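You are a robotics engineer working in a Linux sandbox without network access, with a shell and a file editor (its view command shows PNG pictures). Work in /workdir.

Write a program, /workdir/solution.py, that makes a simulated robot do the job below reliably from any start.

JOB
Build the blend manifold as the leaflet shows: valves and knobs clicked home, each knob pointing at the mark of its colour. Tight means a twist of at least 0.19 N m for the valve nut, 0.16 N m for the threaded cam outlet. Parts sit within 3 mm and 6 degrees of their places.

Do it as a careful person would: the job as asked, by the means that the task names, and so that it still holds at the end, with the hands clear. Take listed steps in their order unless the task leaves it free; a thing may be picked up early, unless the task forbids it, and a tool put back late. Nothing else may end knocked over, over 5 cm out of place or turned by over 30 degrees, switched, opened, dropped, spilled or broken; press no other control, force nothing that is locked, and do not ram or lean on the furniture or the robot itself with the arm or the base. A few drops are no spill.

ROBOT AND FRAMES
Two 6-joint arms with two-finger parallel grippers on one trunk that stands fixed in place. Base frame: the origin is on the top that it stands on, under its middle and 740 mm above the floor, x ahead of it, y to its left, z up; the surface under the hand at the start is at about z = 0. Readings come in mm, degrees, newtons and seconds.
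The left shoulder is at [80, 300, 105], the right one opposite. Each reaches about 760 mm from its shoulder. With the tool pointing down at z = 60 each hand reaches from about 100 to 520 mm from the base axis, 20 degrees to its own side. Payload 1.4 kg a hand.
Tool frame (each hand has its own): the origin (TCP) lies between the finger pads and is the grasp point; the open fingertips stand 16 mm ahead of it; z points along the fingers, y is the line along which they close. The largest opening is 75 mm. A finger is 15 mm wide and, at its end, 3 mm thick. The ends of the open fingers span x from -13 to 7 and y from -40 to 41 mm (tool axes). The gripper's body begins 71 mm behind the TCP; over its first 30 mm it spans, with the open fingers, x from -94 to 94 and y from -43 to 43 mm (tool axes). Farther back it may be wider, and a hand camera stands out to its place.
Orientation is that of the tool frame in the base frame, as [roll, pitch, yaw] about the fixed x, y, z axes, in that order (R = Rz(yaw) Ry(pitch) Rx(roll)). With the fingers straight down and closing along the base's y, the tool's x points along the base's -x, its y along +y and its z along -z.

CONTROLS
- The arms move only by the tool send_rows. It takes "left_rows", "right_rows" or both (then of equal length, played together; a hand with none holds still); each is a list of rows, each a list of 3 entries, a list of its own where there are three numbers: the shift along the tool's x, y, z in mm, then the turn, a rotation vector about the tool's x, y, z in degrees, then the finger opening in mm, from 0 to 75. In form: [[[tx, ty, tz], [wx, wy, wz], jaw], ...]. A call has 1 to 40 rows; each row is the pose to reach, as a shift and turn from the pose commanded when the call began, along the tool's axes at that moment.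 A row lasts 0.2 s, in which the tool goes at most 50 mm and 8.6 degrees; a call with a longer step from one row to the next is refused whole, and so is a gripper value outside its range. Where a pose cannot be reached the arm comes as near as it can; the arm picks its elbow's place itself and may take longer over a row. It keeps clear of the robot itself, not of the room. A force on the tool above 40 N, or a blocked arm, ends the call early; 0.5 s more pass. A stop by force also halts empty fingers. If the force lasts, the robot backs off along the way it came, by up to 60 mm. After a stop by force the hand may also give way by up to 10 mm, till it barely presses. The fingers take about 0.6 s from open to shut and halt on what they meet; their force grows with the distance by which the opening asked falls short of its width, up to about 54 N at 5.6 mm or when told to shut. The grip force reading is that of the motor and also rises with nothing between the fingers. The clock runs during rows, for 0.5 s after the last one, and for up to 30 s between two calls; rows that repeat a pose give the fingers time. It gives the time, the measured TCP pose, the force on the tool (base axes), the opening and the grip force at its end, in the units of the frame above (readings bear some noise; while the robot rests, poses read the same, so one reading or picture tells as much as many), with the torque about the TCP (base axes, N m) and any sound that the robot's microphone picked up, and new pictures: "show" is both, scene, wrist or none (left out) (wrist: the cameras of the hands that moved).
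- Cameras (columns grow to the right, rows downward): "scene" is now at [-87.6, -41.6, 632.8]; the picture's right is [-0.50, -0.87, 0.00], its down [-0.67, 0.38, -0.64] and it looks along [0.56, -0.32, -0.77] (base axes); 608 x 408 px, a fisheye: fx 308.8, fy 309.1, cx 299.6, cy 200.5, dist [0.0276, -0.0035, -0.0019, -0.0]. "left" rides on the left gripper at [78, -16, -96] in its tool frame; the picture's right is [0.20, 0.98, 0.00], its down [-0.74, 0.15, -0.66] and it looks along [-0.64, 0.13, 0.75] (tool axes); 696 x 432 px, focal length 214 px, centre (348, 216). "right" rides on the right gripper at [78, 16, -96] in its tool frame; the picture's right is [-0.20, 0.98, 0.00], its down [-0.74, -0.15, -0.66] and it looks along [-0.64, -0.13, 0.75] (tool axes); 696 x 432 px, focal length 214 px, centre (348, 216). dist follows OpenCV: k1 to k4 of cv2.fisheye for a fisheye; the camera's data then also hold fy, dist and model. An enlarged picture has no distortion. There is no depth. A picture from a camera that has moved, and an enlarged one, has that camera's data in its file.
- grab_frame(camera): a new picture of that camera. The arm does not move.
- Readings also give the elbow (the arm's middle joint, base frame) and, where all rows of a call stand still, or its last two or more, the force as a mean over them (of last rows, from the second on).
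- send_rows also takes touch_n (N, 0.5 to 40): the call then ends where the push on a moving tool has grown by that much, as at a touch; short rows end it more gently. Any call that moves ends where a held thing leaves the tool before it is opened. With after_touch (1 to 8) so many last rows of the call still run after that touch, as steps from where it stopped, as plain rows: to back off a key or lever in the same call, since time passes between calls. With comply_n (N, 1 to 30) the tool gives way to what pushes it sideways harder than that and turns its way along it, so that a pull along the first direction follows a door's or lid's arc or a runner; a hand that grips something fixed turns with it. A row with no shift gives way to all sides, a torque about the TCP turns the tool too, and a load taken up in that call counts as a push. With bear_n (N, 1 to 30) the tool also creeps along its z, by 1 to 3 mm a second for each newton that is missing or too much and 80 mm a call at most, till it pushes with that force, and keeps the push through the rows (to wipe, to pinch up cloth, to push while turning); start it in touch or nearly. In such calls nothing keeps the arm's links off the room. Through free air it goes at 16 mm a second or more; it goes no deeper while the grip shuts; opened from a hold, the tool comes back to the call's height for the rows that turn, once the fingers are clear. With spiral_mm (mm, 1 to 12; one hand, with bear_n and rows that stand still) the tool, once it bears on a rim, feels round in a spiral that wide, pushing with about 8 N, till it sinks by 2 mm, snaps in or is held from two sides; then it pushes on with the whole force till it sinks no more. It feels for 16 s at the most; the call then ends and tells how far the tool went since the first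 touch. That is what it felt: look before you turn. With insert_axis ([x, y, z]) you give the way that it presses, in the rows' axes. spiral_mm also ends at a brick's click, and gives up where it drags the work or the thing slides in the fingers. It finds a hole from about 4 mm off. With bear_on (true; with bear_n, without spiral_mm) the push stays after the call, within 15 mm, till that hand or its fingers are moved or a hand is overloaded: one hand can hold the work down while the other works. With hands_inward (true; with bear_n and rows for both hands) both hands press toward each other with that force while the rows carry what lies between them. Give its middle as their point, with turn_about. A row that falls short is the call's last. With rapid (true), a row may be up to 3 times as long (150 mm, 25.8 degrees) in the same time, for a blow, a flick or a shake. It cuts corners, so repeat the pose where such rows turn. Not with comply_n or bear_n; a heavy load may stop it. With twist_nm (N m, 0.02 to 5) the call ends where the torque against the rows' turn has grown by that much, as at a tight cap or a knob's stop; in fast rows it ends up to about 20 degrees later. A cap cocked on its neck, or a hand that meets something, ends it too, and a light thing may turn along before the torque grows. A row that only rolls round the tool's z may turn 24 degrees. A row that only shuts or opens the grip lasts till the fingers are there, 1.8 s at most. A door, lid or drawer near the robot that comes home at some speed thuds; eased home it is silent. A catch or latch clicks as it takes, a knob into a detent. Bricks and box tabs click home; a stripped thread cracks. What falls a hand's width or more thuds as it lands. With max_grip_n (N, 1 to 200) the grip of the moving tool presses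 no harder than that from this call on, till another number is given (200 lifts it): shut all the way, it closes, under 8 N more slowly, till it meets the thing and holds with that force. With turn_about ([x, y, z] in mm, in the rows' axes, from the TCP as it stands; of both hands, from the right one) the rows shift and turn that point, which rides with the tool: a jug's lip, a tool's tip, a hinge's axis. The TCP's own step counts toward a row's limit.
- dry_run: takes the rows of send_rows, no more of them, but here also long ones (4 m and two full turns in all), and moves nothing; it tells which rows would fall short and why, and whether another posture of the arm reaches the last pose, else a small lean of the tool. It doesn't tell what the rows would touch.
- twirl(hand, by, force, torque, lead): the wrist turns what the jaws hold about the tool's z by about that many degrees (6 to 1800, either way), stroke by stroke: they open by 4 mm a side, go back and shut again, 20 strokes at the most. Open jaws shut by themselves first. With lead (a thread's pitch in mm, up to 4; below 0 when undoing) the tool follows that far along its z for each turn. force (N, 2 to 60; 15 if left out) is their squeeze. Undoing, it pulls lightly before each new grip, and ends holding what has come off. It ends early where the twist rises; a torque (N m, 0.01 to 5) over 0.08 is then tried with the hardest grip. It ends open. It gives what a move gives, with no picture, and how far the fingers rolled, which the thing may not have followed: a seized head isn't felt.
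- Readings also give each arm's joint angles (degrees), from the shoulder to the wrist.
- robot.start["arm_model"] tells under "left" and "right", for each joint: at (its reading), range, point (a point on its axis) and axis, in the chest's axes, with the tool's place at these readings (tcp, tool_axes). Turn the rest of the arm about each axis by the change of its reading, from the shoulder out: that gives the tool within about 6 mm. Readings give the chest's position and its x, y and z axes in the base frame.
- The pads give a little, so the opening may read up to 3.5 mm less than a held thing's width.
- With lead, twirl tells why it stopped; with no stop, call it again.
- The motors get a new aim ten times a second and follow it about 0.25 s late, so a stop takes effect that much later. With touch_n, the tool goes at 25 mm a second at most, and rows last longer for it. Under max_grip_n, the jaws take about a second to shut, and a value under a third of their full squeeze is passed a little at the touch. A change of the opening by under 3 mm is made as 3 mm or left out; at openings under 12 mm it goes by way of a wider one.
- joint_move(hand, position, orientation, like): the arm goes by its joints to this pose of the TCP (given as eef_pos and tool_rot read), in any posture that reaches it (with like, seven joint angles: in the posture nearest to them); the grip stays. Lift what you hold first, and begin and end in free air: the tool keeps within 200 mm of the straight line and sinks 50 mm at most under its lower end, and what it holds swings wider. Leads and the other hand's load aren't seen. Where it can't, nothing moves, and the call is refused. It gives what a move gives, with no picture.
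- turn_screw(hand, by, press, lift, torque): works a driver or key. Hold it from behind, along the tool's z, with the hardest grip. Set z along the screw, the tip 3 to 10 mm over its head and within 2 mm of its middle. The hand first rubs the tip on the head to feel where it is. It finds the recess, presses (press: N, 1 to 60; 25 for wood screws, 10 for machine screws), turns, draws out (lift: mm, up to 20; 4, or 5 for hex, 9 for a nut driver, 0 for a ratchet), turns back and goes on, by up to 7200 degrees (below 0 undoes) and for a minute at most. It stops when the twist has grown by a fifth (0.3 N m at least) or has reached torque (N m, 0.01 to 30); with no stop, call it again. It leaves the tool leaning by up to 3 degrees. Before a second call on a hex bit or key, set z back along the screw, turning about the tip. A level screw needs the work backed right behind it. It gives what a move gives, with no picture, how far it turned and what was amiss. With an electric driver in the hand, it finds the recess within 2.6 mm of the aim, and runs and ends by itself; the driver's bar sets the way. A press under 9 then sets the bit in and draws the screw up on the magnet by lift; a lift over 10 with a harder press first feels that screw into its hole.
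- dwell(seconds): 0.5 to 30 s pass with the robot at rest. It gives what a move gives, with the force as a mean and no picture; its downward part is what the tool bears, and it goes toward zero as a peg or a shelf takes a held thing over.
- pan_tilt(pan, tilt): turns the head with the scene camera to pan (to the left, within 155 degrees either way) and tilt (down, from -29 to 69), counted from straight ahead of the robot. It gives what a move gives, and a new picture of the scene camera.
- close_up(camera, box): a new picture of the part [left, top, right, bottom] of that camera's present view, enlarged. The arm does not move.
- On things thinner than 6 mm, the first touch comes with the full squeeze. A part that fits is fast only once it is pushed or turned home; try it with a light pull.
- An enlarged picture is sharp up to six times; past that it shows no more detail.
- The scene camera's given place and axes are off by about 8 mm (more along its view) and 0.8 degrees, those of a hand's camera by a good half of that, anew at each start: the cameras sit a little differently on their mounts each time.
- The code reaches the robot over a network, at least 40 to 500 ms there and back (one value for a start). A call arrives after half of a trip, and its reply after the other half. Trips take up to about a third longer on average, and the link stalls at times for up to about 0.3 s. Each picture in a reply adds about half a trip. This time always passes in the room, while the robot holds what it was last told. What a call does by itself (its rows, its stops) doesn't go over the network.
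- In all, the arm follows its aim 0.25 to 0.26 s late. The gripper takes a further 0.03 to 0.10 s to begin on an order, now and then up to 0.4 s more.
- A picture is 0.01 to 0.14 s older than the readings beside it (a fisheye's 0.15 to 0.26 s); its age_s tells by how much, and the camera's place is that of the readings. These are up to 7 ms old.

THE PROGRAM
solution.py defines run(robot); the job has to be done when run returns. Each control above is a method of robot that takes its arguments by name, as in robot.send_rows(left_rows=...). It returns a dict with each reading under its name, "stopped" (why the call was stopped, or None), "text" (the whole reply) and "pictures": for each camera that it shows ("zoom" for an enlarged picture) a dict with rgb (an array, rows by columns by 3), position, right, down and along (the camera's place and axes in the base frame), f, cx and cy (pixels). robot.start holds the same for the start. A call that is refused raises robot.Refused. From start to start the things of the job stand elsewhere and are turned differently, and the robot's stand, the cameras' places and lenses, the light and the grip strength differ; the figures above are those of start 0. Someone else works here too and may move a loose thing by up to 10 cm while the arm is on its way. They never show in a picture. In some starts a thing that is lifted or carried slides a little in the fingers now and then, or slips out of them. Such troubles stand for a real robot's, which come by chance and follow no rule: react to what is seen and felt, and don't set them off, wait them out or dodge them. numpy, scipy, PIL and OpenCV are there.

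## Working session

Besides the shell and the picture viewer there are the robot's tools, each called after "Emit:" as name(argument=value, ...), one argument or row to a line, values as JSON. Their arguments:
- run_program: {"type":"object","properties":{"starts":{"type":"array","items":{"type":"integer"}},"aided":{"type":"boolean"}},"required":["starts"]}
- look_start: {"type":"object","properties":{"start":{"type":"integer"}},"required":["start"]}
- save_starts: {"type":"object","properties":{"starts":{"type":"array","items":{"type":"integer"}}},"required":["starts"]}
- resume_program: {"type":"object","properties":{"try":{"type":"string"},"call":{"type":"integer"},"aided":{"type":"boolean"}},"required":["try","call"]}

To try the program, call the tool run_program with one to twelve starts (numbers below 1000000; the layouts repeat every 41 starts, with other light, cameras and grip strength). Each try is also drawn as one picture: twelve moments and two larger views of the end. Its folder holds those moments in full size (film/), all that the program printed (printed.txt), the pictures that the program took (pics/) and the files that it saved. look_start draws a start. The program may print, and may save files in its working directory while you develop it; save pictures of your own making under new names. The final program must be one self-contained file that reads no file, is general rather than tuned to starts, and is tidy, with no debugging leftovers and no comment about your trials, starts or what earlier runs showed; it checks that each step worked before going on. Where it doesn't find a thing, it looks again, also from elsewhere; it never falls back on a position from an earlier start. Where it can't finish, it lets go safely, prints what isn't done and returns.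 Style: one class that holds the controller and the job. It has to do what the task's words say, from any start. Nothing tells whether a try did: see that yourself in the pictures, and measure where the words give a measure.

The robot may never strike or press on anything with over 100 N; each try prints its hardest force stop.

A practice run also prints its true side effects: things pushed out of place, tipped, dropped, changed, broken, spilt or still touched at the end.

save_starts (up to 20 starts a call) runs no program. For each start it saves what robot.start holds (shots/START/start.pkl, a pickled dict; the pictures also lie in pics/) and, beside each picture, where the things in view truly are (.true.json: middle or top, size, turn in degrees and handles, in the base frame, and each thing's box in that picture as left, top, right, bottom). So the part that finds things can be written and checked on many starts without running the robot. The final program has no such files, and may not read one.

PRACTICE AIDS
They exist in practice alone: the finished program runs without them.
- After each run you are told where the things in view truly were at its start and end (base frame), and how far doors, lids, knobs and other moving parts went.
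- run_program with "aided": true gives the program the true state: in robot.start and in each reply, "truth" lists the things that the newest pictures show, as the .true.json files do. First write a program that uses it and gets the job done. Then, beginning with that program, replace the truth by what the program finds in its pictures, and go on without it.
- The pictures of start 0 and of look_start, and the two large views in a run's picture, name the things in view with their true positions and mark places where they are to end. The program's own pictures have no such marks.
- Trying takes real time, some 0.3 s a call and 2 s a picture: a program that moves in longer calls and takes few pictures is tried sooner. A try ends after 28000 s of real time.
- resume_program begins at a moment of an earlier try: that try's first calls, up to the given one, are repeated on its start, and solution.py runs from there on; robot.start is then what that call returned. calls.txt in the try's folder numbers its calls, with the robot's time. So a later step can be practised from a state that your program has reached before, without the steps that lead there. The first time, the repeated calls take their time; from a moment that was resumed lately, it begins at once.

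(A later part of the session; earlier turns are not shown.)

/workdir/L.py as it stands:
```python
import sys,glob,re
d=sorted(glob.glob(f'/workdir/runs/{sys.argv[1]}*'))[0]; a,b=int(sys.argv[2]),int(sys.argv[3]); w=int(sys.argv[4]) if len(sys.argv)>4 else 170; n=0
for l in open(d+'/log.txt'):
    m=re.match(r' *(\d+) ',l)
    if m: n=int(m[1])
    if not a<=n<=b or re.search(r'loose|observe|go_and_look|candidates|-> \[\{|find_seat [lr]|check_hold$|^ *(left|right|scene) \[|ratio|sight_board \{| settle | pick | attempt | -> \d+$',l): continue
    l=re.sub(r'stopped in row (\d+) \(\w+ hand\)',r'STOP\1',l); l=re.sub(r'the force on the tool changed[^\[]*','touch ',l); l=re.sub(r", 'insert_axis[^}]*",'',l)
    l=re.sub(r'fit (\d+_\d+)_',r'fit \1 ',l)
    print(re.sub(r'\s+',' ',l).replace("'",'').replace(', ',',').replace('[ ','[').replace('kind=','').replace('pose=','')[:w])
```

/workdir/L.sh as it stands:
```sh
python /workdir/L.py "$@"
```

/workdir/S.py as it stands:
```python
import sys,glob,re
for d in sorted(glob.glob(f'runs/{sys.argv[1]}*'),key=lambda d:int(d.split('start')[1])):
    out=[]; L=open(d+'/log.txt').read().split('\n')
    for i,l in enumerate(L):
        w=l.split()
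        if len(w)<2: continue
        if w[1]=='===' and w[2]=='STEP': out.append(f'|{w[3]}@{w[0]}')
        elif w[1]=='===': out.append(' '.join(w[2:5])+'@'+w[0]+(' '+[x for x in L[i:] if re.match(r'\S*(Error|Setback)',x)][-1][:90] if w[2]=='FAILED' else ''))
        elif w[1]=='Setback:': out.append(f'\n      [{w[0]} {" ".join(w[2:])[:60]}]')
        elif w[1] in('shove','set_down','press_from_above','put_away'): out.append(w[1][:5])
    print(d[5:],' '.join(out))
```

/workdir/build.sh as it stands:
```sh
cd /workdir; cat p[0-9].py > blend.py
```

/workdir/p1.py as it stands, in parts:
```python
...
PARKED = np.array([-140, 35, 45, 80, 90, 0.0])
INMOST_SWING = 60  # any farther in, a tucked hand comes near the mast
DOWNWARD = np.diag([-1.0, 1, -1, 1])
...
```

```bash
cd /workdir && sed -i 's/INMOST_SWING = 60/INMOST_SWING = 45/' p1.py && sh build.sh && sh L.sh 062_start62 478 560 130 | cut -c1-130 | head -90
```

```text
 478 . r 5 [294.8 -221.2 161.7] t24 r9 F [1.1,0.2,1.7] Tz 0.02 w 60.0 
 479 fit 0479_137 man find_seat s0.98 n 204 [347. -158.6 -0.6] t0 h-0 d [-0.2 -0.7 -0.6] [0.1 0.4 -0.1] 
 480 fit 0480_138 nut examine s0.28 n 43 [-0.3 37.4 60.4] t0 h-175 d [-0.3 -0.1 0.4] [-0.2 0.2 4.6] 
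 480 fit 0480_139 nut examine s0.81 n 123 [0.1 37.4 66.3] t1 h-178 d [0.1 -0.1 0.3] [0.4 -0.8 2.1] 
 480 fit 0480_140 nut examine s0.84 n 127 [0.1 37.4 66.2] t1 h-177 d [0.1 -0.1 -5.8] [0.3 -0.7 2.9] 
 480 -> {nut [347.4 -120.5 66.2] t1 h-177} 
 480 screw {nut [347.4 -120.5 66.2] t1 h-177} 37.50 
 480 plan_stroke {nut [347.4 -120.5 66.2] t1 h-177} 37.50 
 480 -> [right [0. 0. 11.] t180 h0 <(51,)>] 
 481 . r 15 [347.3 -120.1 112.8] t0 r-68 F [-1.3,-2.1,-1.6] Tz -0.02 w 57.2 
 482 fit 0482_141 man find_seat s0.73 n 111 [347.2 -156.9 -0.3] t0 h0 d [0. 1. -0.3] [0.3 -0. 0.1] 
 483 . r 3 [347.7 -119.3 95.3] t0 r-68 F [0.1,-0.7,1.1] Tz -0.04 w 57.2 
 484 . r 10 {touch_n: 7} [347.1 -120.9 76.9] t0 r-69 F [0.6,0.9,0.2] Tz 0.0 w 57.2 
 485 . r 2 [347.1 -120.9 76.9] t0 r-69 F [0.6,0.2,0.6] Tz -0.01 w 57.2 
 486 . r 3 {max_grip_n: 200} [347.5 -120.2 76.5] t0 r-69 F [3.4,2.7,4.2] Tz -0.01 w 40.9 
 487 . r 28 {twist_nm: 0.15} [347.8 -119.9 75.5] t0 r67 F [-0.6,-2.1,2.6] Tz 0.11 w 40.9 
 488 . r 3 [347.1 -120.1 73.7] t0 r67 F [1.3,0.5,0.4] Tz 0.03 w 58.0 
 489 . r 21 [346.7 -119.5 74.7] t1 r-68 F [2.1,1.6,0.5] Tz -0.03 w 58.0 
 490 . r 2 [346.5 -118.9 74.8] t1 r-68 F [2.1,1.6,0.0] Tz -0.02 w 58.0 
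 491 . r 3 {max_grip_n: 200} [347.5 -119.5 75.4] t0 r-69 F [-1.2,0.0,0.0] Tz 0.02 w 40.9 
 492 . r 28 {twist_nm: 0.15} [347.6 -119.7 75.6] t0 r-64 F [1.4,2.8,1.5] Tz -0.01 w 40.9 STOP5: the torque grew by the amount aske
 493 . r 2 {twist_nm: 0.3} [347.3 -119.9 74.9] t0 r-59 F [-2.0,-1.1,0.3] Tz 0.04 w 40.9 
 494 . r 2 {twist_nm: 0.3} [347.4 -120.1 75.3] t0 r-54 F [0.2,-1.4,-0.2] Tz 0.04 w 40.9 
 495 . r 2 {twist_nm: 0.3} [347.2 -119.7 75. ] t0 r-48 F [-2.4,-2.0,0.3] Tz 0.06 w 40.9 
 496 . r 2 {twist_nm: 0.3} [347.8 -120.4 74.7] t0 r-42 F [-2.1,-1.6,0.9] Tz 0.07 w 40.9 
 497 . r 2 {twist_nm: 0.3} [347.5 -120.1 75.3] t0 r-36 F [-2.7,-3.1,-0.1] Tz 0.08 w 40.9 
 498 . r 2 {twist_nm: 0.3} [348.1 -119.5 75.2] t0 r-31 F [4.1,2.2,2.2] Tz 0.05 w 40.9 
 499 . r 2 {twist_nm: 0.3} [347.6 -119.5 75.1] t1 r-25 F [5.8,1.6,0.6] Tz 0.03 w 40.9 
 500 . r 2 {twist_nm: 0.3} [348.4 -120.7 75.2] t1 r-20 F [2.0,1.3,0.5] Tz 0.06 w 40.9 
 501 . r 2 {twist_nm: 0.3} [347.4 -120.1 75.1] t0 r-15 F [-0.6,-2.7,0.3] Tz 0.1 w 40.9 
 502 . r 2 {twist_nm: 0.3} [348. -119.7 75.2] t1 r-9 F [3.7,2.0,1.4] Tz 0.06 w 40.9 
 503 . r 2 {twist_nm: 0.3} [348.4 -120.4 75.2] t1 r-4 F [2.3,2.2,-0.4] Tz 0.06 w 40.9 
 504 . r 2 {twist_nm: 0.3} [348.1 -120.3 75. ] t1 r1 F [3.6,2.5,0.6] Tz 0.04 w 40.9 
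 505 . r 2 {twist_nm: 0.3} [348.1 -120.6 74.7] t0 r6 F [-2.0,-1.7,-1.2] Tz 0.05 w 40.9 
 506 . r 2 {twist_nm: 0.3} [348.4 -120.2 75.4] t0 r12 F [1.3,-0.1,-1.6] Tz 0.07 w 40.9 
 507 . r 2 {twist_nm: 0.3} [347.8 -120.4 75.1] t0 r17 F [1.8,0.4,-0.6] Tz 0.08 w 40.9 
 508 . r 2 {twist_nm: 0.3} [348.5 -120.2 75.3] t0 r23 F [4.2,0.7,0.4] Tz 0.04 w 40.9 
 509 . r 2 {twist_nm: 0.3} [348.1 -120.1 75. ] t0 r28 F [3.6,-1.3,-1.3] Tz 0.05 w 40.9 
 510 . r 2 {twist_nm: 0.3} [348.1 -120.6 74.8] t0 r34 F [2.9,0.6,-0.4] Tz 0.09 w 40.9 
 511 . r 2 {twist_nm: 0.3} [348.1 -120.6 74.6] t0 r39 F [2.1,1.1,0.6] Tz 0.07 w 40.9 
 512 . r 2 {twist_nm: 0.3} [347.8 -119.9 75.1] t1 r45 F [4.6,0.2,0.4] Tz 0.06 w 40.9 
 513 . r 2 {twist_nm: 0.3} [348. -120.5 75.1] t1 r50 F [1.1,-0.5,-1.2] Tz 0.11 w 40.9 
 514 . r 2 {twist_nm: 0.3} [348.5 -121.9 75.4] t1 r56 F [5.3,3.0,0.7] Tz 0.04 w 40.9 
 515 . r 2 {twist_nm: 0.3} [348.3 -121.2 74.7] t0 r61 F [4.0,2.7,3.0] Tz 0.05 w 40.9 
 516 . r 2 {twist_nm: 0.3} [347.6 -120.6 74.8] t0 r67 F [4.3,1.6,0.3] Tz 0.08 w 40.9 
 517 . r 2 {twist_nm: 0.3} [347.8 -120.9 74.8] t0 r72 F [3.8,1.2,-0.2] Tz 0.04 w 40.9 
 518 . r 3 [344.5 -118.5 75.6] t1 r72 F [1.3,1.7,1.1] Tz 0.04 w 58.0 
 519 . r 22 [344. -119.6 76. ] t1 r-68 F [-0.8,-0.8,-1.6] Tz -0.03 w 58.0 
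 520 . r 2 [344.8 -119.4 75.7] t1 r-69 F [0.6,0.9,0.4] Tz -0.03 w 58.0 
 521 . r 2 [345.9 -120.1 76.1] t1 r-69 F [-1.3,-1.2,-0.2] Tz -0.03 w 58.0 
 522 . r 3 {max_grip_n: 200} [347.6 -119.5 76.1] t1 r-69 F [1.3,1.3,2.7] Tz 0.0 w 40.5 
 523 . r 28 {twist_nm: 0.15} [346.6 -119.1 76. ] t1 r-69 F [1.0,0.1,-0.6] Tz 0.02 w 40.5 STOP3: the torque grew by the amount aske
 524 . r 2 {twist_nm: 0.3} [347.3 -119.7 75.6] t0 r-64 F [-0.4,-2.2,-0.3] Tz 0.05 w 40.5 
 525 . r 2 {twist_nm: 0.3} [347.3 -119.4 75.5] t0 r-57 F [-1.7,-1.2,0.9] Tz 0.08 w 40.5 
 526 . r 2 {twist_nm: 0.3} [347.7 -119.4 75.5] t0 r-52 F [-1.1,-2.0,1.4] Tz 0.08 w 40.5 
 527 . r 2 {twist_nm: 0.3} [348.5 -119.7 75.5] t0 r-46 F [-3.0,-1.5,0.2] Tz 0.07 w 40.5 
 528 . r 2 {twist_nm: 0.3} [348.2 -119.8 75.8] t1 r-41 F [-2.8,-1.2,0.7] Tz 0.05 w 40.5 
 529 . r 2 {twist_nm: 0.3} [348.3 -119.6 75.1] t0 r-36 F [-3.7,-2.1,-0.1] Tz 0.07 w 40.5 
 530 . r 2 {twist_nm: 0.3} [348.6 -119.9 75.2] t1 r-30 F [0.6,2.4,4.0] Tz 0.05 w 40.3 
 531 . r 2 {twist_nm: 0.3} [348.3 -120.2 75.1] t1 r-25 F [3.1,2.7,4.5] Tz 0.09 w 40.3 
 532 . r 2 {twist_nm: 0.3} [348.5 -119.8 75.4] t1 r-19 F [1.3,2.4,3.9] Tz 0.08 w 40.3 
 533 . r 2 {twist_nm: 0.3} [348.7 -120.1 75.4] t1 r-14 F [2.9,2.2,4.9] Tz 0.1 w 40.3 
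 534 . r 2 {twist_nm: 0.3} [348.7 -120.2 75. ] t1 r-9 F [0.6,2.6,2.6] Tz 0.06 w 40.3 
 535 . r 2 {twist_nm: 0.3} [348.8 -120.5 75.4] t1 r-3 F [2.6,2.8,6.6] Tz 0.09 w 40.3 
 536 . r 2 {twist_nm: 0.3} [348.5 -120.1 75.3] t1 r2 F [-2.2,-1.1,1.3] Tz 0.05 w 40.3 
 537 . r 2 {twist_nm: 0.3} [349.1 -120.3 75. ] t1 r8 F [-2.0,0.1,1.3] Tz 0.06 w 40.3 
 538 . r 2 {twist_nm: 0.3} [349. -120.3 74.9] t0 r12 F [-1.1,-1.4,2.7] Tz 0.09 w 40.1 
 539 . r 2 {twist_nm: 0.3} [348.9 -120.4 74.8] t1 r18 F [3.4,1.4,5.3] Tz 0.01 w 40.1 
 540 . r 2 {twist_nm: 0.3} [348.3 -119.8 74.9] t0 r23 F [1.8,0.0,4.1] Tz 0.03 w 40.1 
 541 . r 2 {twist_nm: 0.3} [348.1 -119.9 74.8] t1 r29 F [1.1,-0.7,3.9] Tz 0.07 w 40.1 
 542 . r 2 {twist_nm: 0.3} [348.4 -120.1 75. ] t1 r34 F [3.4,1.2,4.9] Tz 0.09 w 40.1 
 543 . r 2 {twist_nm: 0.3} [348.6 -121.2 74.4] t0 r39 F [-0.1,-0.5,4.5] Tz 0.07 w 40.1 
 544 . r 2 {twist_nm: 0.3} [348.2 -120.7 74.8] t1 r45 F [2.5,0.9,5.8] Tz 0.04 w 40.1 
 545 . r 2 {twist_nm: 0.3} [348.4 -121.2 74.3] t0 r51 F [3.4,0.6,7.3] Tz 0.05 w 40.1 
 546 . r 2 {twist_nm: 0.3} [348.5 -120.8 74.5] t1 r56 F [4.5,1.9,7.5] Tz 0.1 w 40.1 
 547 . r 2 {twist_nm: 0.3} [348. -120.8 74.3] t0 r62 F [3.6,-0.4,5.9] Tz 0.09 w 40.1 
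 548 . r 2 {twist_nm: 0.3} [348.3 -121.2 74.9] t1 r68 F [4.1,1.6,5.2] Tz 0.05 w 40.1 
 549 . r 3 [345.3 -120.1 73.9] t0 r68 F [0.1,-0.3,0.5] Tz 0.01 w 58.0 
 550 . r 22 [344.5 -119.8 73.3] t1 r-68 F [-1.7,-1.8,-0.9] Tz -0.01 w 58.0 
 551 . r 2 [344.7 -119.8 74.2] t1 r-69 F [2.2,1.2,0.0] Tz -0.02 w 58.0 
 552 . r 2 [346.5 -119.9 74.3] t1 r-69 F [-0.7,-1.0,0.5] Tz -0.02 w 58.0 
 553 . r 3 {max_grip_n: 200} [347.9 -120.4 74.4] t1 r-69 F [-0.4,0.3,-0.5] Tz -0.03 w 39.9 
 554 . r 28 {twist_nm: 0.15} [347.1 -119.6 74.3] t1 r-68 F [2.1,1.7,2.4] Tz -0.01 w 39.9 STOP4: the torque grew by the amount aske
 555 . r 2 {twist_nm: 0.3} [348. -120.2 74.2] t0 r-63 F [-0.8,1.7,1.5] Tz 0.03 w 39.9 
 556 . r 2 {twist_nm: 0.3} [348.1 -120.3 74.6] t0 r-57 F [-0.5,1.8,1.1] Tz 0.07 w 39.9 
 557 . r 2 {twist_nm: 0.3} [347.5 -120.1 74.1] t0 r-52 F [0.5,-0.4,0.0] Tz 0.05 w 39.9 
 558 . r 2 {twist_nm: 0.3} [348. -119.8 74.5] t0 r-46 F [1.8,0.9,1.9] Tz 0.06 w 39.9 
 559 . r 2 {twist_nm: 0.3} [348.2 -120.2 74.3] t0 r-40 F [-0.3,-0.8,1.1] Tz 0.04 w 39.9 
 560 . r 2 {twist_nm: 0.3} [348.1 -120.2 74.2] t0 r-35 F [2.2,0.5,-0.1] Tz 0.07 w 39.9 
```

```bash
cd /workdir && sh L.sh 062_start52 500 512 170 | head -30; grep -n "plan \|-> {hand\|set_down\|drag\|insert\|screw" runs/062_start52/log.txt | tail -9 | cut -c1-170
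```

```text
 501 fit 0501_136 nut match_part s0.93 n 140 [84.9 -436.9 11.7] t0 h2 d [1.1 0.4 2.7] [-0.2 0.3 2.5] 
 501 fit 0501_137 nut match_part s0.34 n 59 [90.7 -432.3 21.9] t96 h-105 d [0.2 1. 0.9] [0.2 6. 1. ] 
 501 fit 0501_138 nut match_part s0.38 n 57 [90.6 -432.1 21.8] t85 h77 d [0.2 1.3 0.8] [-2.4 -5.3 1.3] 
 501 fit 0501_139 outlet match_part s0.23 n 38 [91. -435. 13.8] t98 h-133 d [2.4 0.2 -0.2] [-1.8 1.9 -0.1] 
 501 fit 0501_140 outlet match_part s0.24 n 29 [91.5 -433. 24.9] t0 h-3 d [-0.6 -0.3 -0.1] [-0.1 0.1 -3. ] 
 501 -> {nut [84.9 -436.9 11.7] t0 h0} 
 501 plan {nut [84.9 -436.9 11.7] t0 h0} 37.50 
 501 -> {hand=right hold=[-0.2 0. 11.9] t170 h-0 stage=None cost=2.05} 
 502 . r 18 [81.6 -439.2 59. ] t10 r44 F [-1.0,-2.0,0.4] Tz 0.01 w 60.7 
 502 last_look {nut [84.9 -436.9 11.7] t0 h0} right [{blue [391.8 -650. 9.6] t0 h157} {outlet [471.6 -178.1 14.3] t96 h-26} {yellow [459.6 -453.6 9.3] t0 h-31} {green [49
 503 fit 0503_141 nut last_look s0.81 n 122 [87.6 -437. 12.5] t0 h0 d [1. 0.7 0.8] [0.2 0. 0.4] 
 503 -> [2.6 -0.1 0.8] 
 504 . r 3 [86.5 -440.4 40.9] t10 r45 F [-0.6,-2.7,4.5] Tz 0.02 w 60.5 
 505 . r 2 [86.6 -440.3 40.4] t10 r45 F [0.6,-5.1,4.8] Tz 0.08 w 60.5 
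 506 . r 2 [86.3 -440.3 40.2] t10 r45 F [-0.5,-5.5,6.0] Tz 0.07 w 60.5 
 507 . r 2 [86. -440.2 40.2] t10 r45 F [-0.8,-6.5,6.6] Tz 0.09 w 60.5 
 508 . r 2 [85.8 -439.8 39.9] t10 r45 F [0.2,-6.8,7.6] Tz 0.12 w 60.5 
 509 . r 10 {touch_n: 7} [93. -446.3 29.3] t12 r46 F [0.3,-1.8,1.1] Tz 0.01 w 60.7 STOP10: touch 
 510 . r 8 {touch_n: 12} [90.5 -446.1 25.8] t11 r46 F [0.5,-5.1,5.7] Tz 0.01 w 60.5 
 511 . r 2 [90.2 -446.3 26. ] t11 r46 F [1.0,-5.0,2.4] Tz -0.05 w 60.5 
 511 SETBACK the fingers met something on the way to the nut 
 511 Setback: the fingers met something on the way to the nut. 
 511 recover 
 512 . r 3 [90.3 -445.7 25.7] t11 r46 F [1.8,-4.5,3.8] Tz -0.02 w 60.5 
1760: 954      plan {kind=outlet pose=[ 479.  -175.2   13.8] t97 h-25} -110.20
1761: 954       -> {hand=right hold=[ 6.5 -0.   8.6] t70 h-180 stage=[ 300. -610.   14.] t96 h45 cost=12.29}
1775: 962      set_down [ 300. -610.   14.] t96 h45
1788: 971      plan {kind=outlet pose=[ 300. -610.   14.] t96 h45} -110.20
1789: 971       -> {hand=right hold=[-7.6 -0.  17.4] t130 h-0 stage=None cost=5.81}
1798: 974      plan {kind=outlet pose=[ 300.4 -608.4   13.8] t97 h45} -110.20
1799: 974       -> {hand=right hold=[-7.6 -0.  17.4] t130 h-0 stage=None cost=5.88}
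1814: 983      insert -110.20
1847:1000    screw {kind=outlet pose=[ 342.  -363.3   65.1] t1 h-180} -110.20
```

Emit:
run_program(
  starts=[63,64,65,66,67,68,69,70,82,83,84,85],
)

```text
start 63: the program ran to its end; ended at 1609 s after 849 calls; force stops 0; side effects: none; picture: runs/063_start63/film.png
truly, at the start (base frame, mm): check ball middle [379.0, -145.0, 8.0], turned 21.0 degrees; metering valve middle [97.0, 8.0, 21.0], turned 124.0 degrees; valve nut middle [230.0, -649.0, 9.0], turned -159.0 degrees; blue knob middle [132.0, -661.0, 10.0], turned 75.0 degrees; metering valve middle [395.0, 28.0, 14.0], turned 39.0 degrees; valve nut middle [483.0, -621.0, 9.0], turned -156.0 degrees; yellow knob middle [264.0, -522.0, 10.0], turned -25.0 degrees; metering valve middle [200.0, -98.0, 20.0], turned -135.0 degrees; valve nut middle [407.0, -471.0, 9.0], turned 163.0 degrees; green knob middle [25.0, -441.0, 10.0], turned 82.0 degrees; threaded cam outlet middle [551.0, -38.0, 14.0], turned 165.0 degrees; leaflet middle [598.0, -309.0, 133.0], turned -91.0 degrees; manifold parts board middle [167.0, -34.0, 9.0], turned -57.0 degrees
truly, at the end (base frame, mm): metering valve middle [300.0, -342.0, 70.0], turned 153.0 degrees; valve nut middle [300.0, -192.0, 60.0], turned -2.0 degrees; blue knob middle [295.0, -192.0, 90.0], turned -90.0 degrees; metering valve middle [300.0, -192.0, 70.0], turned 102.0 degrees; valve nut middle [300.0, -342.0, 60.0], turned -103.0 degrees; yellow knob middle [295.0, -267.0, 90.0], turned -90.0 degrees; metering valve middle [300.0, -267.0, 70.0], turned 169.0 degrees; valve nut middle [300.0, -267.0, 60.0], turned -41.0 degrees; green knob middle [295.0, -342.0, 90.0], turned -90.0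 degrees; threaded cam outlet middle [300.0, -415.0, 59.0], turned 125.0 degrees

start 64: the program ran to its end; ended at 1754 s after 966 calls; force stops 0; side effects: none; picture: runs/063_start64/film.png
truly, at the start (base frame, mm): check ball middle [506.0, 178.0, 8.0], turned -128.0 degrees; check ball middle [435.0, 115.0, 8.0], turned -78.0 degrees; metering valve middle [409.0, 188.0, 12.0], turned 91.0 degrees; valve nut middle [527.0, -513.0, 9.0], turned -68.0 degrees; blue knob middle [275.0, -417.0, 10.0], turned 53.0 degrees; metering valve middle [188.0, 189.0, 14.0], turned 142.0 degrees; valve nut middle [184.0, -309.0, 9.0], turned 27.0 degrees; yellow knob middle [489.0, -406.0, 10.0], turned 18.0 degrees; metering valve middle [174.0, 46.0, 12.0], turned 87.0 degrees; valve nut middle [231.0, -210.0, 9.0], turned -122.0 degrees; threaded cam outlet middle [222.0, -115.0, 14.0], turned -105.0 degrees; manifold parts board middle [260.0, 161.0, 9.0], turned -123.0 degrees; leaflet middle [633.0, -188.0, 133.0], turned -88.0 degrees
truly, at the end (base frame, mm): metering valve middle [350.0, -192.0, 70.0], turned -179.0 degrees; valve nut middle [350.0, -192.0, 60.0], turned -12.0 degrees; blue knob middle [345.0, -42.0, 90.0], turned -90.0 degrees; metering valve middle [350.0, -117.0, 70.0], turned 176.0 degrees; valve nut middle [350.0, -42.0, 60.0], turned -119.0 degrees; yellow knob middle [346.0, -117.0, 90.0], turned -91.0 degrees; valve nut middle [350.0, -117.0, 60.0], turned -41.0 degrees; green knob middle [345.0, -192.0, 90.0], turned -90.0 degrees; threaded cam outlet middle [350.0, -265.0, 59.0], turned -106.0 degrees

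start 65: the program ran to its end; ended at 1820 s after 873 calls; force stops 0; side effects: none; picture: runs/063_start65/film.png
truly, at the start (base frame, mm): check ball middle [356.0, 127.0, 8.0], turned -66.0 degrees; metering valve middle [238.0, 192.0, 14.0], turned 47.0 degrees; valve nut middle [437.0, -311.0, 9.0], turned 40.0 degrees; blue knob middle [719.0, -342.0, 10.0], turned -19.0 degrees; metering valve middle [306.0, 159.0, 14.0], turned 78.0 degrees; valve nut middle [609.0, -535.0, 9.0], turned 9.0 degrees; yellow knob middle [589.0, -144.0, 10.0], turned -169.0 degrees; metering valve middle [311.0, 34.0, 12.0], turned 108.0 degrees; valve nut middle [380.0, -355.0, 9.0], turned -84.0 degrees; green knob middle [631.0, -332.0, 10.0], turned 168.0 degrees; threaded cam outlet middle [370.0, 49.0, 14.0], turned 36.0 degrees; manifold parts board middle [189.0, 69.0, 9.0], turned -46.0 degrees; leaflet middle [666.0, -5.0, 133.0], turned -43.0 degrees
truly, at the end (base frame, mm): metering valve middle [401.0, -118.0, 70.0], turned -112.0 degrees; valve nut middle [401.0, -118.0, 60.0], turned 95.0 degrees; blue knob middle [345.0, -68.0, 90.0], turned -45.0 degrees; metering valve middle [348.0, -65.0, 70.0], turned -48.0 degrees; valve nut middle [454.0, -171.0, 60.0], turned 102.0 degrees; yellow knob middle [398.0, -121.0, 90.0], turned -45.0 degrees; metering valve middle [454.0, -171.0, 70.0], turned -101.0 degrees; valve nut middle [348.0, -65.0, 60.0], turned 72.0 degrees; green knob middle [451.0, -174.0, 90.0], turned -45.0 degrees; threaded cam outlet middle [506.0, -223.0, 59.0], turned 171.0 degrees

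start 66: the program ran to its end; ended at 1656 s after 852 calls; force stops 0; side effects: none; picture: runs/063_start66/film.png
truly, at the start (base frame, mm): check ball middle [387.0, 198.0, 8.0], turned -129.0 degrees; metering valve middle [329.0, 172.0, 12.0], turned 160.0 degrees; valve nut middle [121.0, -104.0, 9.0], turned 155.0 degrees; blue knob middle [392.0, -621.0, 10.0], turned 31.0 degrees; metering valve middle [363.0, 103.0, 20.0], turned -6.0 degrees; valve nut middle [437.0, -318.0, 9.0], turned 124.0 degrees; yellow knob middle [430.0, -439.0, 10.0], turned 29.0 degrees; metering valve middle [407.0, 45.0, 23.0], turned -12.0 degrees; green knob middle [180.0, -547.0, 10.0], turned 111.0 degrees; threaded cam outlet middle [212.0, 191.0, 14.0], turned 24.0 degrees; manifold parts board middle [390.0, 83.0, 9.0], turned -80.0 degrees; leaflet middle [611.0, -173.0, 133.0], turned -89.0 degrees
truly, at the end (base frame, mm): metering valve middle [300.0, -92.0, 70.0], turned 75.0 degrees; valve nut middle [300.0, -92.0, 60.0], turned -16.0 degrees; blue knob middle [296.0, -92.0, 90.0], turned -89.0 degrees; metering valve middle [300.0, -242.0, 70.0], turned -96.0 degrees; valve nut middle [300.0, -167.0, 60.0], turned -78.0 degrees; yellow knob middle [295.0, -167.0, 90.0], turned -90.0 degrees; metering valve middle [300.0, -167.0, 70.0], turned 138.0 degrees; valve nut middle [300.0, -242.0, 60.0], turned -124.0 degrees; green knob middle [295.0, -242.0, 90.0], turned -90.0 degrees; threaded cam outlet middle [300.0, -315.0, 59.0], turned 135.0 degrees

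start 67: the program ran to its end; ended at 1490 s after 854 calls; force stops 0; side effects: none; picture: runs/063_start67/film.png
truly, at the start (base frame, mm): check ball middle [463.0, 83.0, 8.0], turned -106.0 degrees; check ball middle [300.0, 172.0, 8.0], turned -71.0 degrees; check ball middle [514.0, -260.0, 8.0], turned -5.0 degrees; metering valve middle [408.0, 163.0, 14.0], turned -8.0 degrees; valve nut middle [156.0, -551.0, 9.0], turned -113.0 degrees; blue knob middle [294.0, -577.0, 10.0], turned -64.0 degrees; metering valve middle [105.0, -40.0, 12.0], turned 52.0 degrees; valve nut middle [229.0, -316.0, 9.0], turned 47.0 degrees; yellow knob middle [454.0, -471.0, 10.0], turned -132.0 degrees; metering valve middle [186.0, -115.0, 23.0], turned -106.0 degrees; valve nut middle [387.0, -712.0, 9.0], turned -29.0 degrees; green knob middle [340.0, -477.0, 10.0], turned -168.0 degrees; threaded cam outlet middle [450.0, 15.0, 14.0], turned 116.0 degrees; leaflet middle [656.0, -250.0, 133.0], turned -91.0 degrees; manifold parts board middle [208.0, -53.0, 9.0], turned -103.0 degrees
truly, at the end (base frame, mm): metering valve middle [350.0, -142.0, 70.0], turned 113.0 degrees; valve nut middle [350.0, -142.0, 60.0], turned 69.0 degrees; blue knob middle [345.0, -142.0, 90.0], turned -90.0 degrees; metering valve middle [350.0, -292.0, 70.0], turned 110.0 degrees; valve nut middle [350.0, -217.0, 60.0], turned -38.0 degrees; yellow knob middle [345.0, -217.0, 90.0], turned -90.0 degrees; metering valve middle [350.0, -217.0, 70.0], turned 110.0 degrees; valve nut middle [350.0, -292.0, 60.0], turned 158.0 degrees; green knob middle [345.0, -292.0, 90.0], turned -90.0 degrees; threaded cam outlet middle [350.0, -365.0, 59.0], turned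 137.0 degrees

start 68: the program ran to its end; ended at 1623 s after 857 calls; force stops 0; side effects: none; picture: runs/063_start68/film.png
truly, at the start (base frame, mm): check ball middle [430.0, 66.0, 8.0], turned -82.0 degrees; check ball middle [488.0, 0.0, 8.0], turned 19.0 degrees; check ball middle [480.0, 88.0, 8.0], turned -68.0 degrees; metering valve middle [278.0, 177.0, 14.0], turned 23.0 degrees; valve nut middle [210.0, -216.0, 9.0], turned 115.0 degrees; blue knob middle [463.0, -585.0, 10.0], turned 84.0 degrees; metering valve middle [417.0, 115.0, 14.0], turned -115.0 degrees; valve nut middle [309.0, -595.0, 9.0], turned 55.0 degrees; yellow knob middle [491.0, -442.0, 10.0], turned 80.0 degrees; metering valve middle [314.0, -37.0, 12.0], turned -46.0 degrees; valve nut middle [165.0, -326.0, 9.0], turned 48.0 degrees; green knob middle [418.0, -494.0, 10.0], turned -177.0 degrees; threaded cam outlet middle [422.0, -83.0, 14.0], turned 10.0 degrees; leaflet middle [654.0, -297.0, 133.0], turned -93.0 degrees; manifold parts board middle [250.0, 53.0, 9.0], turned -87.0 degrees
truly, at the end (base frame, mm): metering valve middle [350.0, -217.0, 70.0], turned 114.0 degrees; valve nut middle [350.0, -217.0, 60.0], turned -135.0 degrees; blue knob middle [345.0, -142.0, 90.0], turned -90.0 degrees; metering valve middle [350.0, -142.0, 70.0], turned 114.0 degrees; valve nut middle [350.0, -142.0, 60.0], turned -102.0 degrees; yellow knob middle [345.0, -217.0, 90.0], turned -90.0 degrees; metering valve middle [350.0, -292.0, 70.0], turned 115.0 degrees; valve nut middle [350.0, -292.0, 60.0], turned -6.0 degrees; green knob middle [346.0, -292.0, 90.0], turned -91.0 degrees; threaded cam outlet middle [350.0, -365.0, 59.0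], turned 142.0 degrees

start 69: the program ran to its end; ended at 1427 s after 813 calls; force stops 0; side effects: none; picture: runs/063_start69/film.png
truly, at the start (base frame, mm): check ball middle [212.0, 12.0, 8.0], turned 69.0 degrees; check ball middle [436.0, 13.0, 8.0], turned -106.0 degrees; metering valve middle [363.0, 161.0, 14.0], turned -124.0 degrees; valve nut middle [173.0, -188.0, 9.0], turned 22.0 degrees; blue knob middle [342.0, -683.0, 10.0], turned -77.0 degrees; metering valve middle [263.0, 131.0, 32.0], turned 98.0 degrees; yellow knob middle [459.0, -430.0, 10.0], turned -86.0 degrees; metering valve middle [469.0, 74.0, 14.0], turned -91.0 degrees; valve nut middle [210.0, -632.0, 9.0], turned 130.0 degrees; green knob middle [384.0, -471.0, 10.0], turned -166.0 degrees; threaded cam outlet middle [454.0, -34.0, 14.0], turned 87.0 degrees; leaflet middle [604.0, -248.0, 133.0], turned -88.0 degrees; manifold parts board middle [235.0, 127.0, 9.0], turned -82.0 degrees
truly, at the end (base frame, mm): metering valve middle [300.0, -92.0, 70.0], turned 130.0 degrees; valve nut middle [300.0, -92.0, 60.0], turned 75.0 degrees; blue knob middle [295.0, -92.0, 90.0], turned -90.0 degrees; metering valve middle [300.0, -242.0, 70.0], turned 174.0 degrees; valve nut middle [300.0, -167.0, 60.0], turned -83.0 degrees; yellow knob middle [295.0, -167.0, 90.0], turned -90.0 degrees; metering valve middle [300.0, -167.0, 70.0], turned -2.0 degrees; valve nut middle [300.0, -242.0, 60.0], turned -62.0 degrees; green knob middle [295.0, -242.0, 90.0], turned -90.0 degrees; threaded cam outlet middle [300.0, -315.0, 59.0], turned 137.0 degrees

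start 70: the program ran to its end; ended at 96 s after 49 calls; force stops 0; side effects: none; picture: runs/063_start70/film.png
truly, at the start (base frame, mm): metering valve middle [351.0, 102.0, 11.0], turned 120.0 degrees; valve nut middle [444.0, -325.0, 9.0], turned 71.0 degrees; blue knob middle [327.0, -552.0, 10.0], turned -67.0 degrees; metering valve middle [387.0, 122.0, 14.0], turned 61.0 degrees; valve nut middle [184.0, -313.0, 9.0], turned -94.0 degrees; yellow knob middle [255.0, -437.0, 10.0], turned 180.0 degrees; metering valve middle [411.0, -25.0, 12.0], turned -105.0 degrees; valve nut middle [112.0, -506.0, 9.0], turned 37.0 degrees; green knob middle [442.0, -568.0, 10.0], turned -94.0 degrees; threaded cam outlet middle [425.0, 169.0, 14.0], turned 101.0 degrees; leaflet middle [606.0, -143.0, 133.0], turned -88.0 degrees; manifold parts board middle [234.0, 87.0, 9.0], turned -104.0 degrees
truly, at the end (base frame, mm): metering valve middle [351.0, 102.0, 11.0], turned 120.0 degrees; valve nut middle [444.0, -325.0, 9.0], turned 71.0 degrees; blue knob middle [327.0, -552.0, 10.0], turned -67.0 degrees; metering valve middle [387.0, 122.0, 14.0], turned 61.0 degrees; valve nut middle [184.0, -313.0, 9.0], turned -94.0 degrees; yellow knob middle [255.0, -437.0, 10.0], turned 180.0 degrees; metering valve middle [411.0, -25.0, 12.0], turned -105.0 degrees; valve nut middle [112.0, -506.0, 9.0], turned 37.0 degrees; green knob middle [442.0, -568.0, 10.0], turned -94.0 degrees; threaded cam outlet middle [425.0, 169.0, 14.0], turned 101.0 degrees; manifold parts board middle [234.0, 87.0, 9.0], turned -104.0 degrees

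start 82: the program ran to its end; ended at 1567 s after 864 calls; force stops 0; side effects: none; picture: runs/063_start82/film.png
truly, at the start (base frame, mm): check ball middle [476.0, 63.0, 8.0], turned -139.0 degrees; metering valve middle [304.0, 201.0, 14.0], turned 130.0 degrees; valve nut middle [337.0, -437.0, 9.0], turned 37.0 degrees; blue knob middle [281.0, -708.0, 10.0], turned 76.0 degrees; metering valve middle [411.0, 132.0, 14.0], turned -174.0 degrees; valve nut middle [423.0, -329.0, 9.0], turned 15.0 degrees; yellow knob middle [194.0, -427.0, 10.0], turned 56.0 degrees; metering valve middle [301.0, 74.0, 23.0], turned -61.0 degrees; valve nut middle [242.0, -505.0, 9.0], turned -99.0 degrees; green knob middle [340.0, -527.0, 10.0], turned 165.0 degrees; threaded cam outlet middle [391.0, 203.0, 14.0], turned 97.0 degrees; manifold parts board middle [253.0, 111.0, 9.0], turned -95.0 degrees; leaflet middle [581.0, -203.0, 133.0], turned -90.0 degrees
truly, at the end (base frame, mm): metering valve middle [300.0, -167.0, 70.0], turned 141.0 degrees; valve nut middle [300.0, -167.0, 60.0], turned -139.0 degrees; blue knob middle [295.0, -92.0, 90.0], turned -90.0 degrees; metering valve middle [300.0, -242.0, 70.0], turned 127.0 degrees; valve nut middle [300.0, -242.0, 60.0], turned 124.0 degrees; yellow knob middle [295.0, -167.0, 90.0], turned -90.0 degrees; valve nut middle [300.0, -92.0, 60.0], turned 75.0 degrees; green knob middle [296.0, -242.0, 90.0], turned -91.0 degrees; threaded cam outlet middle [300.0, -315.0, 59.0], turned 151.0 degrees

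start 83: the program ran to its end; ended at 1494 s after 799 calls; force stops 0; side effects: none; picture: runs/063_start83/film.png
truly, at the start (base frame, mm): check ball middle [469.0, 109.0, 8.0], turned -34.0 degrees; check ball middle [479.0, -218.0, 8.0], turned 141.0 degrees; metering valve middle [418.0, 141.0, 14.0], turned 65.0 degrees; valve nut middle [454.0, -550.0, 9.0], turned 38.0 degrees; blue knob middle [474.0, -649.0, 10.0], turned -72.0 degrees; metering valve middle [425.0, 79.0, 14.0], turned -13.0 degrees; yellow knob middle [367.0, -589.0, 10.0], turned 26.0 degrees; metering valve middle [479.0, -55.0, 12.0], turned -88.0 degrees; valve nut middle [160.0, -724.0, 9.0], turned -14.0 degrees; green knob middle [192.0, -601.0, 10.0], turned 106.0 degrees; threaded cam outlet middle [237.0, 131.0, 14.0], turned -32.0 degrees; manifold parts board middle [330.0, 45.0, 9.0], turned -90.0 degrees
truly, at the end (base frame, mm): metering valve middle [350.0, -142.0, 70.0], turned 107.0 degrees; valve nut middle [350.0, -217.0, 60.0], turned 120.0 degrees; blue knob middle [346.0, -142.0, 90.0], turned -91.0 degrees; metering valve middle [350.0, -217.0, 70.0], turned 155.0 degrees; valve nut middle [350.0, -292.0, 60.0], turned 117.0 degrees; yellow knob middle [345.0, -217.0, 90.0], turned -90.0 degrees; metering valve middle [350.0, -292.0, 70.0], turned -122.0 degrees; valve nut middle [350.0, -142.0, 60.0], turned 159.0 degrees; green knob middle [345.0, -292.0, 90.0], turned -90.0 degrees; threaded cam outlet middle [350.0, -365.0, 59.0], turned 136.0 degrees

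start 84: the program ran to its end; ended at 1493 s after 807 calls; force stops 0; side effects: none; picture: runs/063_start84/film.png
truly, at the start (base frame, mm): check ball middle [472.0, 177.0, 8.0], turned -136.0 degrees; check ball middle [464.0, -46.0, 8.0], turned -146.0 degrees; metering valve middle [322.0, 151.0, 23.0], turned -114.0 degrees; blue knob middle [276.0, -647.0, 10.0], turned -68.0 degrees; metering valve middle [461.0, 72.0, 14.0], turned 87.0 degrees; valve nut middle [200.0, -333.0, 9.0], turned -88.0 degrees; yellow knob middle [439.0, -376.0, 10.0], turned -142.0 degrees; metering valve middle [362.0, 31.0, 16.0], turned 170.0 degrees; valve nut middle [466.0, -494.0, 9.0], turned -95.0 degrees; green knob middle [369.0, -456.0, 10.0], turned -174.0 degrees; threaded cam outlet middle [74.0, 141.0, 14.0], turned 99.0 degrees; manifold parts board middle [325.0, 160.0, 9.0], turned -89.0 degrees; leaflet middle [631.0, -131.0, 133.0], turned -87.0 degrees
truly, at the end (base frame, mm): metering valve middle [350.0, -117.0, 70.0], turned -31.0 degrees; valve nut middle [350.0, -117.0, 60.0], turned 130.0 degrees; blue knob middle [345.0, -42.0, 90.0], turned -90.0 degrees; valve nut middle [350.0, -42.0, 60.0], turned 173.0 degrees; yellow knob middle [345.0, -117.0, 90.0], turned -90.0 degrees; metering valve middle [350.0, -192.0, 70.0], turned -92.0 degrees; valve nut middle [350.0, -192.0, 60.0], turned 33.0 degrees; green knob middle [346.0, -192.0, 90.0], turned -91.0 degrees; threaded cam outlet middle [350.0, -265.0, 59.0], turned 84.0 degrees

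start 85: the program ran to its end; ended at 1782 s after 960 calls; force stops 0; side effects: none; picture: runs/063_start85/film.png
truly, at the start (base frame, mm): check ball middle [510.0, 191.0, 8.0], turned -131.0 degrees; metering valve middle [299.0, 214.0, 23.0], turned 160.0 degrees; valve nut middle [378.0, -491.0, 9.0], turned -87.0 degrees; blue knob middle [494.0, -495.0, 10.0], turned 3.0 degrees; metering valve middle [467.0, 147.0, 14.0], turned -55.0 degrees; valve nut middle [221.0, -251.0, 9.0], turned -165.0 degrees; yellow knob middle [422.0, -335.0, 10.0], turned -157.0 degrees; metering valve middle [446.0, 1.0, 14.0], turned 23.0 degrees; valve nut middle [262.0, -630.0, 9.0], turned 119.0 degrees; green knob middle [458.0, -405.0, 10.0], turned 27.0 degrees; threaded cam outlet middle [460.0, -236.0, 14.0], turned 36.0 degrees; manifold parts board middle [322.0, 181.0, 9.0], turned -111.0 degrees; leaflet middle [618.0, -109.0, 133.0], turned -89.0 degrees
truly, at the end (base frame, mm): metering valve middle [350.0, -192.0, 70.0], turned 162.0 degrees; valve nut middle [350.0, -192.0, 60.0], turned 99.0 degrees; blue knob middle [345.0, -42.0, 90.0], turned -90.0 degrees; metering valve middle [350.0, -42.0, 70.0], turned -160.0 degrees; valve nut middle [350.0, -42.0, 60.0], turned -23.0 degrees; yellow knob middle [345.0, -117.0, 90.0], turned -90.0 degrees; metering valve middle [350.0, -117.0, 70.0], turned -178.0 degrees; valve nut middle [350.0, -117.0, 60.0], turned -56.0 degrees; green knob middle [345.0, -192.0, 90.0], turned -90.0 degrees; threaded cam outlet middle [350.0, -265.0, 59.0], turned 150.0 degrees
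```

```bash
cd /workdir; python S.py 063 | cut -c1-200; grep -l VALUEERROR runs/063*/log.txt; cut -c1-190 runs/063_start70/log.txt | sed -n 1,45p
```

```text
063_start63 |0@93 |1@120 |2@146 |3@168 set_d |4@218 set_d |5@270 set_d set_d |6@331 |7@428 |8@520 |9@615 |10@644 
      [649 the yellow is no longer where it was.] |11@703 |12@734 set_d DONE real 1572@847
063_start64 |0@93 |1@116 |2@142 |3@165 set_d |4@218 set_d |5@268 set_d |6@323 |7@412 |8@534 |9@628 |10@654 |11@682 
      [729 the fingers met something on the way to the green.] |12@776 
      [787 the outlet slipped in the fingers.] 
      [814 the outlet is no longer where it was.] set_d DONE real 1685@964
063_start65 |0@92 |1@120 |2@147 |3@189 set_d |4@239 set_d |5@290 set_d |6@340 |7@434 |8@529 |9@623 set_d |10@667 set_d |11@714 set_d |12@757 set_d DONE real 1827@871
063_start66 |0@96 |1@122 |2@149 |3@173 set_d |4@228 set_d |5@281 set_d |6@336 |7@463 |8@556 |9@651 |10@683 |11@720 |12@749 DONE real 1680@850
063_start67 |0@93 |1@118 |2@141 |3@165 set_d |4@216 set_d |5@269 set_d |6@319 |7@409 |8@528 |9@625 |10@651 |11@679 |12@704 set_d DONE real 1569@852
063_start68 |0@94 |1@120 |2@145 |3@171 set_d |4@222 set_d |5@273 set_d |6@331 |7@425 |8@521 |9@619 set_d |10@665 set_d |11@711 |12@742 set_d DONE real 1599@855
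063_start69 |0@93 |1@116 |2@139 |3@162 set_d |4@211 set_d 
      [235 the valve is no longer where it was.] |5@287 |6@325 |7@418 |8@520 |9@614 |10@641 |11@670 |12@697 set_d DONE real 1454@811
063_start70 FAILED Traceback (most@49 AttributeError: 'NoneType' object has no attribute 'astype'
063_start82 |0@93 |1@116 |2@138 |3@166 
      [171 the valve is no longer where it was.] set_d |4@239 set_d set_d |5@308 set_d |6@365 |7@463 |8@556 |9@653 |10@682 |11@709 |12@736 set_d DONE real 1482@862
063_start83 |0@94 |1@120 |2@145 |3@167 set_d |4@218 set_d |5@269 set_d |6@317 |7@407 |8@499 |9@592 |10@620 set_d |11@668 |12@695 DONE real 1479@797
063_start84 |0@92 |1@117 |2@147 |3@170 set_d |4@227 set_d |5@271 set_d |6@313 |7@403 |8@496 
      [505 the fingers did not shut on the nut.] |9@620 |10@646 |11@674 |12@702 DONE real 1476@805
063_start85 |0@91 |1@119 |2@147 set_d |3@198 set_d set_d |4@267 set_d |5@317 set_d 
      [332 the valve slipped in the fingers.] set_d set_d |6@431 |7@524 |8@670 |9@763 |10@789 |11@815 |12@843 set_d DONE real 1732@958
   0  prepare
   1    . l 31  [-280.6  583.   181.6] t20 r0 F [1.8, -2.4, -0.9] Tz 0.02 w 75.0  
   2    . r 30  [-275.7 -583.8  183.4] t20 r0 F [3.9, 2.9, -2.0] Tz -0.01 w 75.0  
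   2    find_manifold
   6      sight_anchor {} manifold
   6        fit 0006_1_man sight_anchor s0.89 n 397 [ 295.5 -211.5    4.5] t1 h-0 d [-3.9  0.8  4.5] [-0.6  0.1 -0.3]
   6       -> True
   6     -> {}
   6    find_leaflet {}
   6      beside_manifold {}
   6       -> <(608, 608)>
   6      fit 0006_2_other find_leaflet s0.71 n 85 [ 508. -148.    0.] t0 h1 d [3.3 0.2 0. ] [-0.  -0.   0.4]
   6      fit 0006_3_other find_leaflet s0.71 n 85 [ 508. -148.    0.] t0 h1 d [ 0. -0.  0.] [-0. -0.  0.]
   6      fit 0006_4_other find_leaflet s0.71 n 85 [ 508. -148.    0.] t0 h1 d [-0.  0.  0.] [-0. -0. -0.]
   6    find_board {}
   6      beside_manifold {}
   6       -> <(608, 608)>
   8      fit 0008_5_other find_board s0.88 n 655 [232.7  84.   -0.1] t0 h-14 d [ 1.7 -0.7 -0.1] [ 0.  -0.1  0.8]
   8      fit 0008_6_other find_board s0.35 n 261 [232.5  84.    0. ] t0 h166 d [ 1.5 -0.7  0. ] [-0.   0.1  0.8]
   8      sight_anchor {} board
   8        fit 0008_7_other sight_anchor s0.96 n 596 [233.   84.1  -0.6] t1 h-14 d [ 0.4  0.  -0.6] [ 0.1 -0.6  0. ]
   8       -> True
   8    calibrate_arm right
   9      . r 20  [ 207.8 -474.   200.9] t15 r0 F [0.9, -1.4, 1.5] Tz 0.01 w 75.0  
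  10      . r 13  [ 249.4 -169.   200.4] t15 r-0 F [0.6, 0.3, -0.5] Tz 0.01 w 75.0  
  10      sight_fingers right 40
  11        . r 3  [ 249.4 -168.8  200.4] t15 r-0 F [0.1, -0.2, -0.8] Tz -0.01 w 40.0  
  12        fit 0012_8_other sight_fingers s0.90 n 93 [ 247.2 -167.2  200.8] t165 h36 d [-2.1  1.7  0.4] [ 0.1  0.1 -0.1]
  12      sight_fingers right 75
  13        . r 3  [ 249.5 -169.1  200.4] t15 r-0 F [0.2, 0.3, 0.1] Tz 0.04 w 75.0  
  14        fit 0014_9_other sight_fingers s0.95 n 104 [ 249.9 -168.8  200.2] t165 h36 d [ 0.4  0.2 -0.1] [0.  0.1 0.1]
  14      tour right manifold 8
  15        . r 7  [ 299.5 -204.3  153.8] t22 r-13 F [1.5, 1.5, 0.5] Tz 0.0 w 75.0  
  16        sight_anchor {} manifold
  16          fit 0016_10_man sight_anchor s0.87 n 319 [ 301.1 -192.6    0.1] t3 h-2 d [0.4 2.2 0.1] [ 2.6 -1.1  3.5]
  16         -> True
  17        . r 9  [ 314.7 -232.1  171.3] t12 r9 F [0.6, -0.1, -0.1] Tz 0.01 w 75.0  
  18        sight_anchor {} manifold
  18          fit 0018_11_man sight_anchor s0.91 n 374 [ 292.8 -206.9   -1.5] t1 h-0 d [ 0.1 -2.3 -1.5] [-0.5  0.3  0.1]
  18         -> True
  19        . r 5  [ 350.  -112.4  155.7] t8 r48 F [0.8, -0.1, 0.6] Tz 0.03 w 75.0  
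  20        sight_anchor {} manifold
  20          fit 0020_12_man sight_anchor s0.89 n 298 [ 291.  -203.5   -1.2] t1 h-0 d [-0.1  1.2 -1.2] [0.3 0.6 0.1]
  20         -> True
  21        . r 9  [ 338.1 -217.1  189.9] t33 r61 F [1.4, -0.8, 1.9] Tz 0.01 w 75.0  
```

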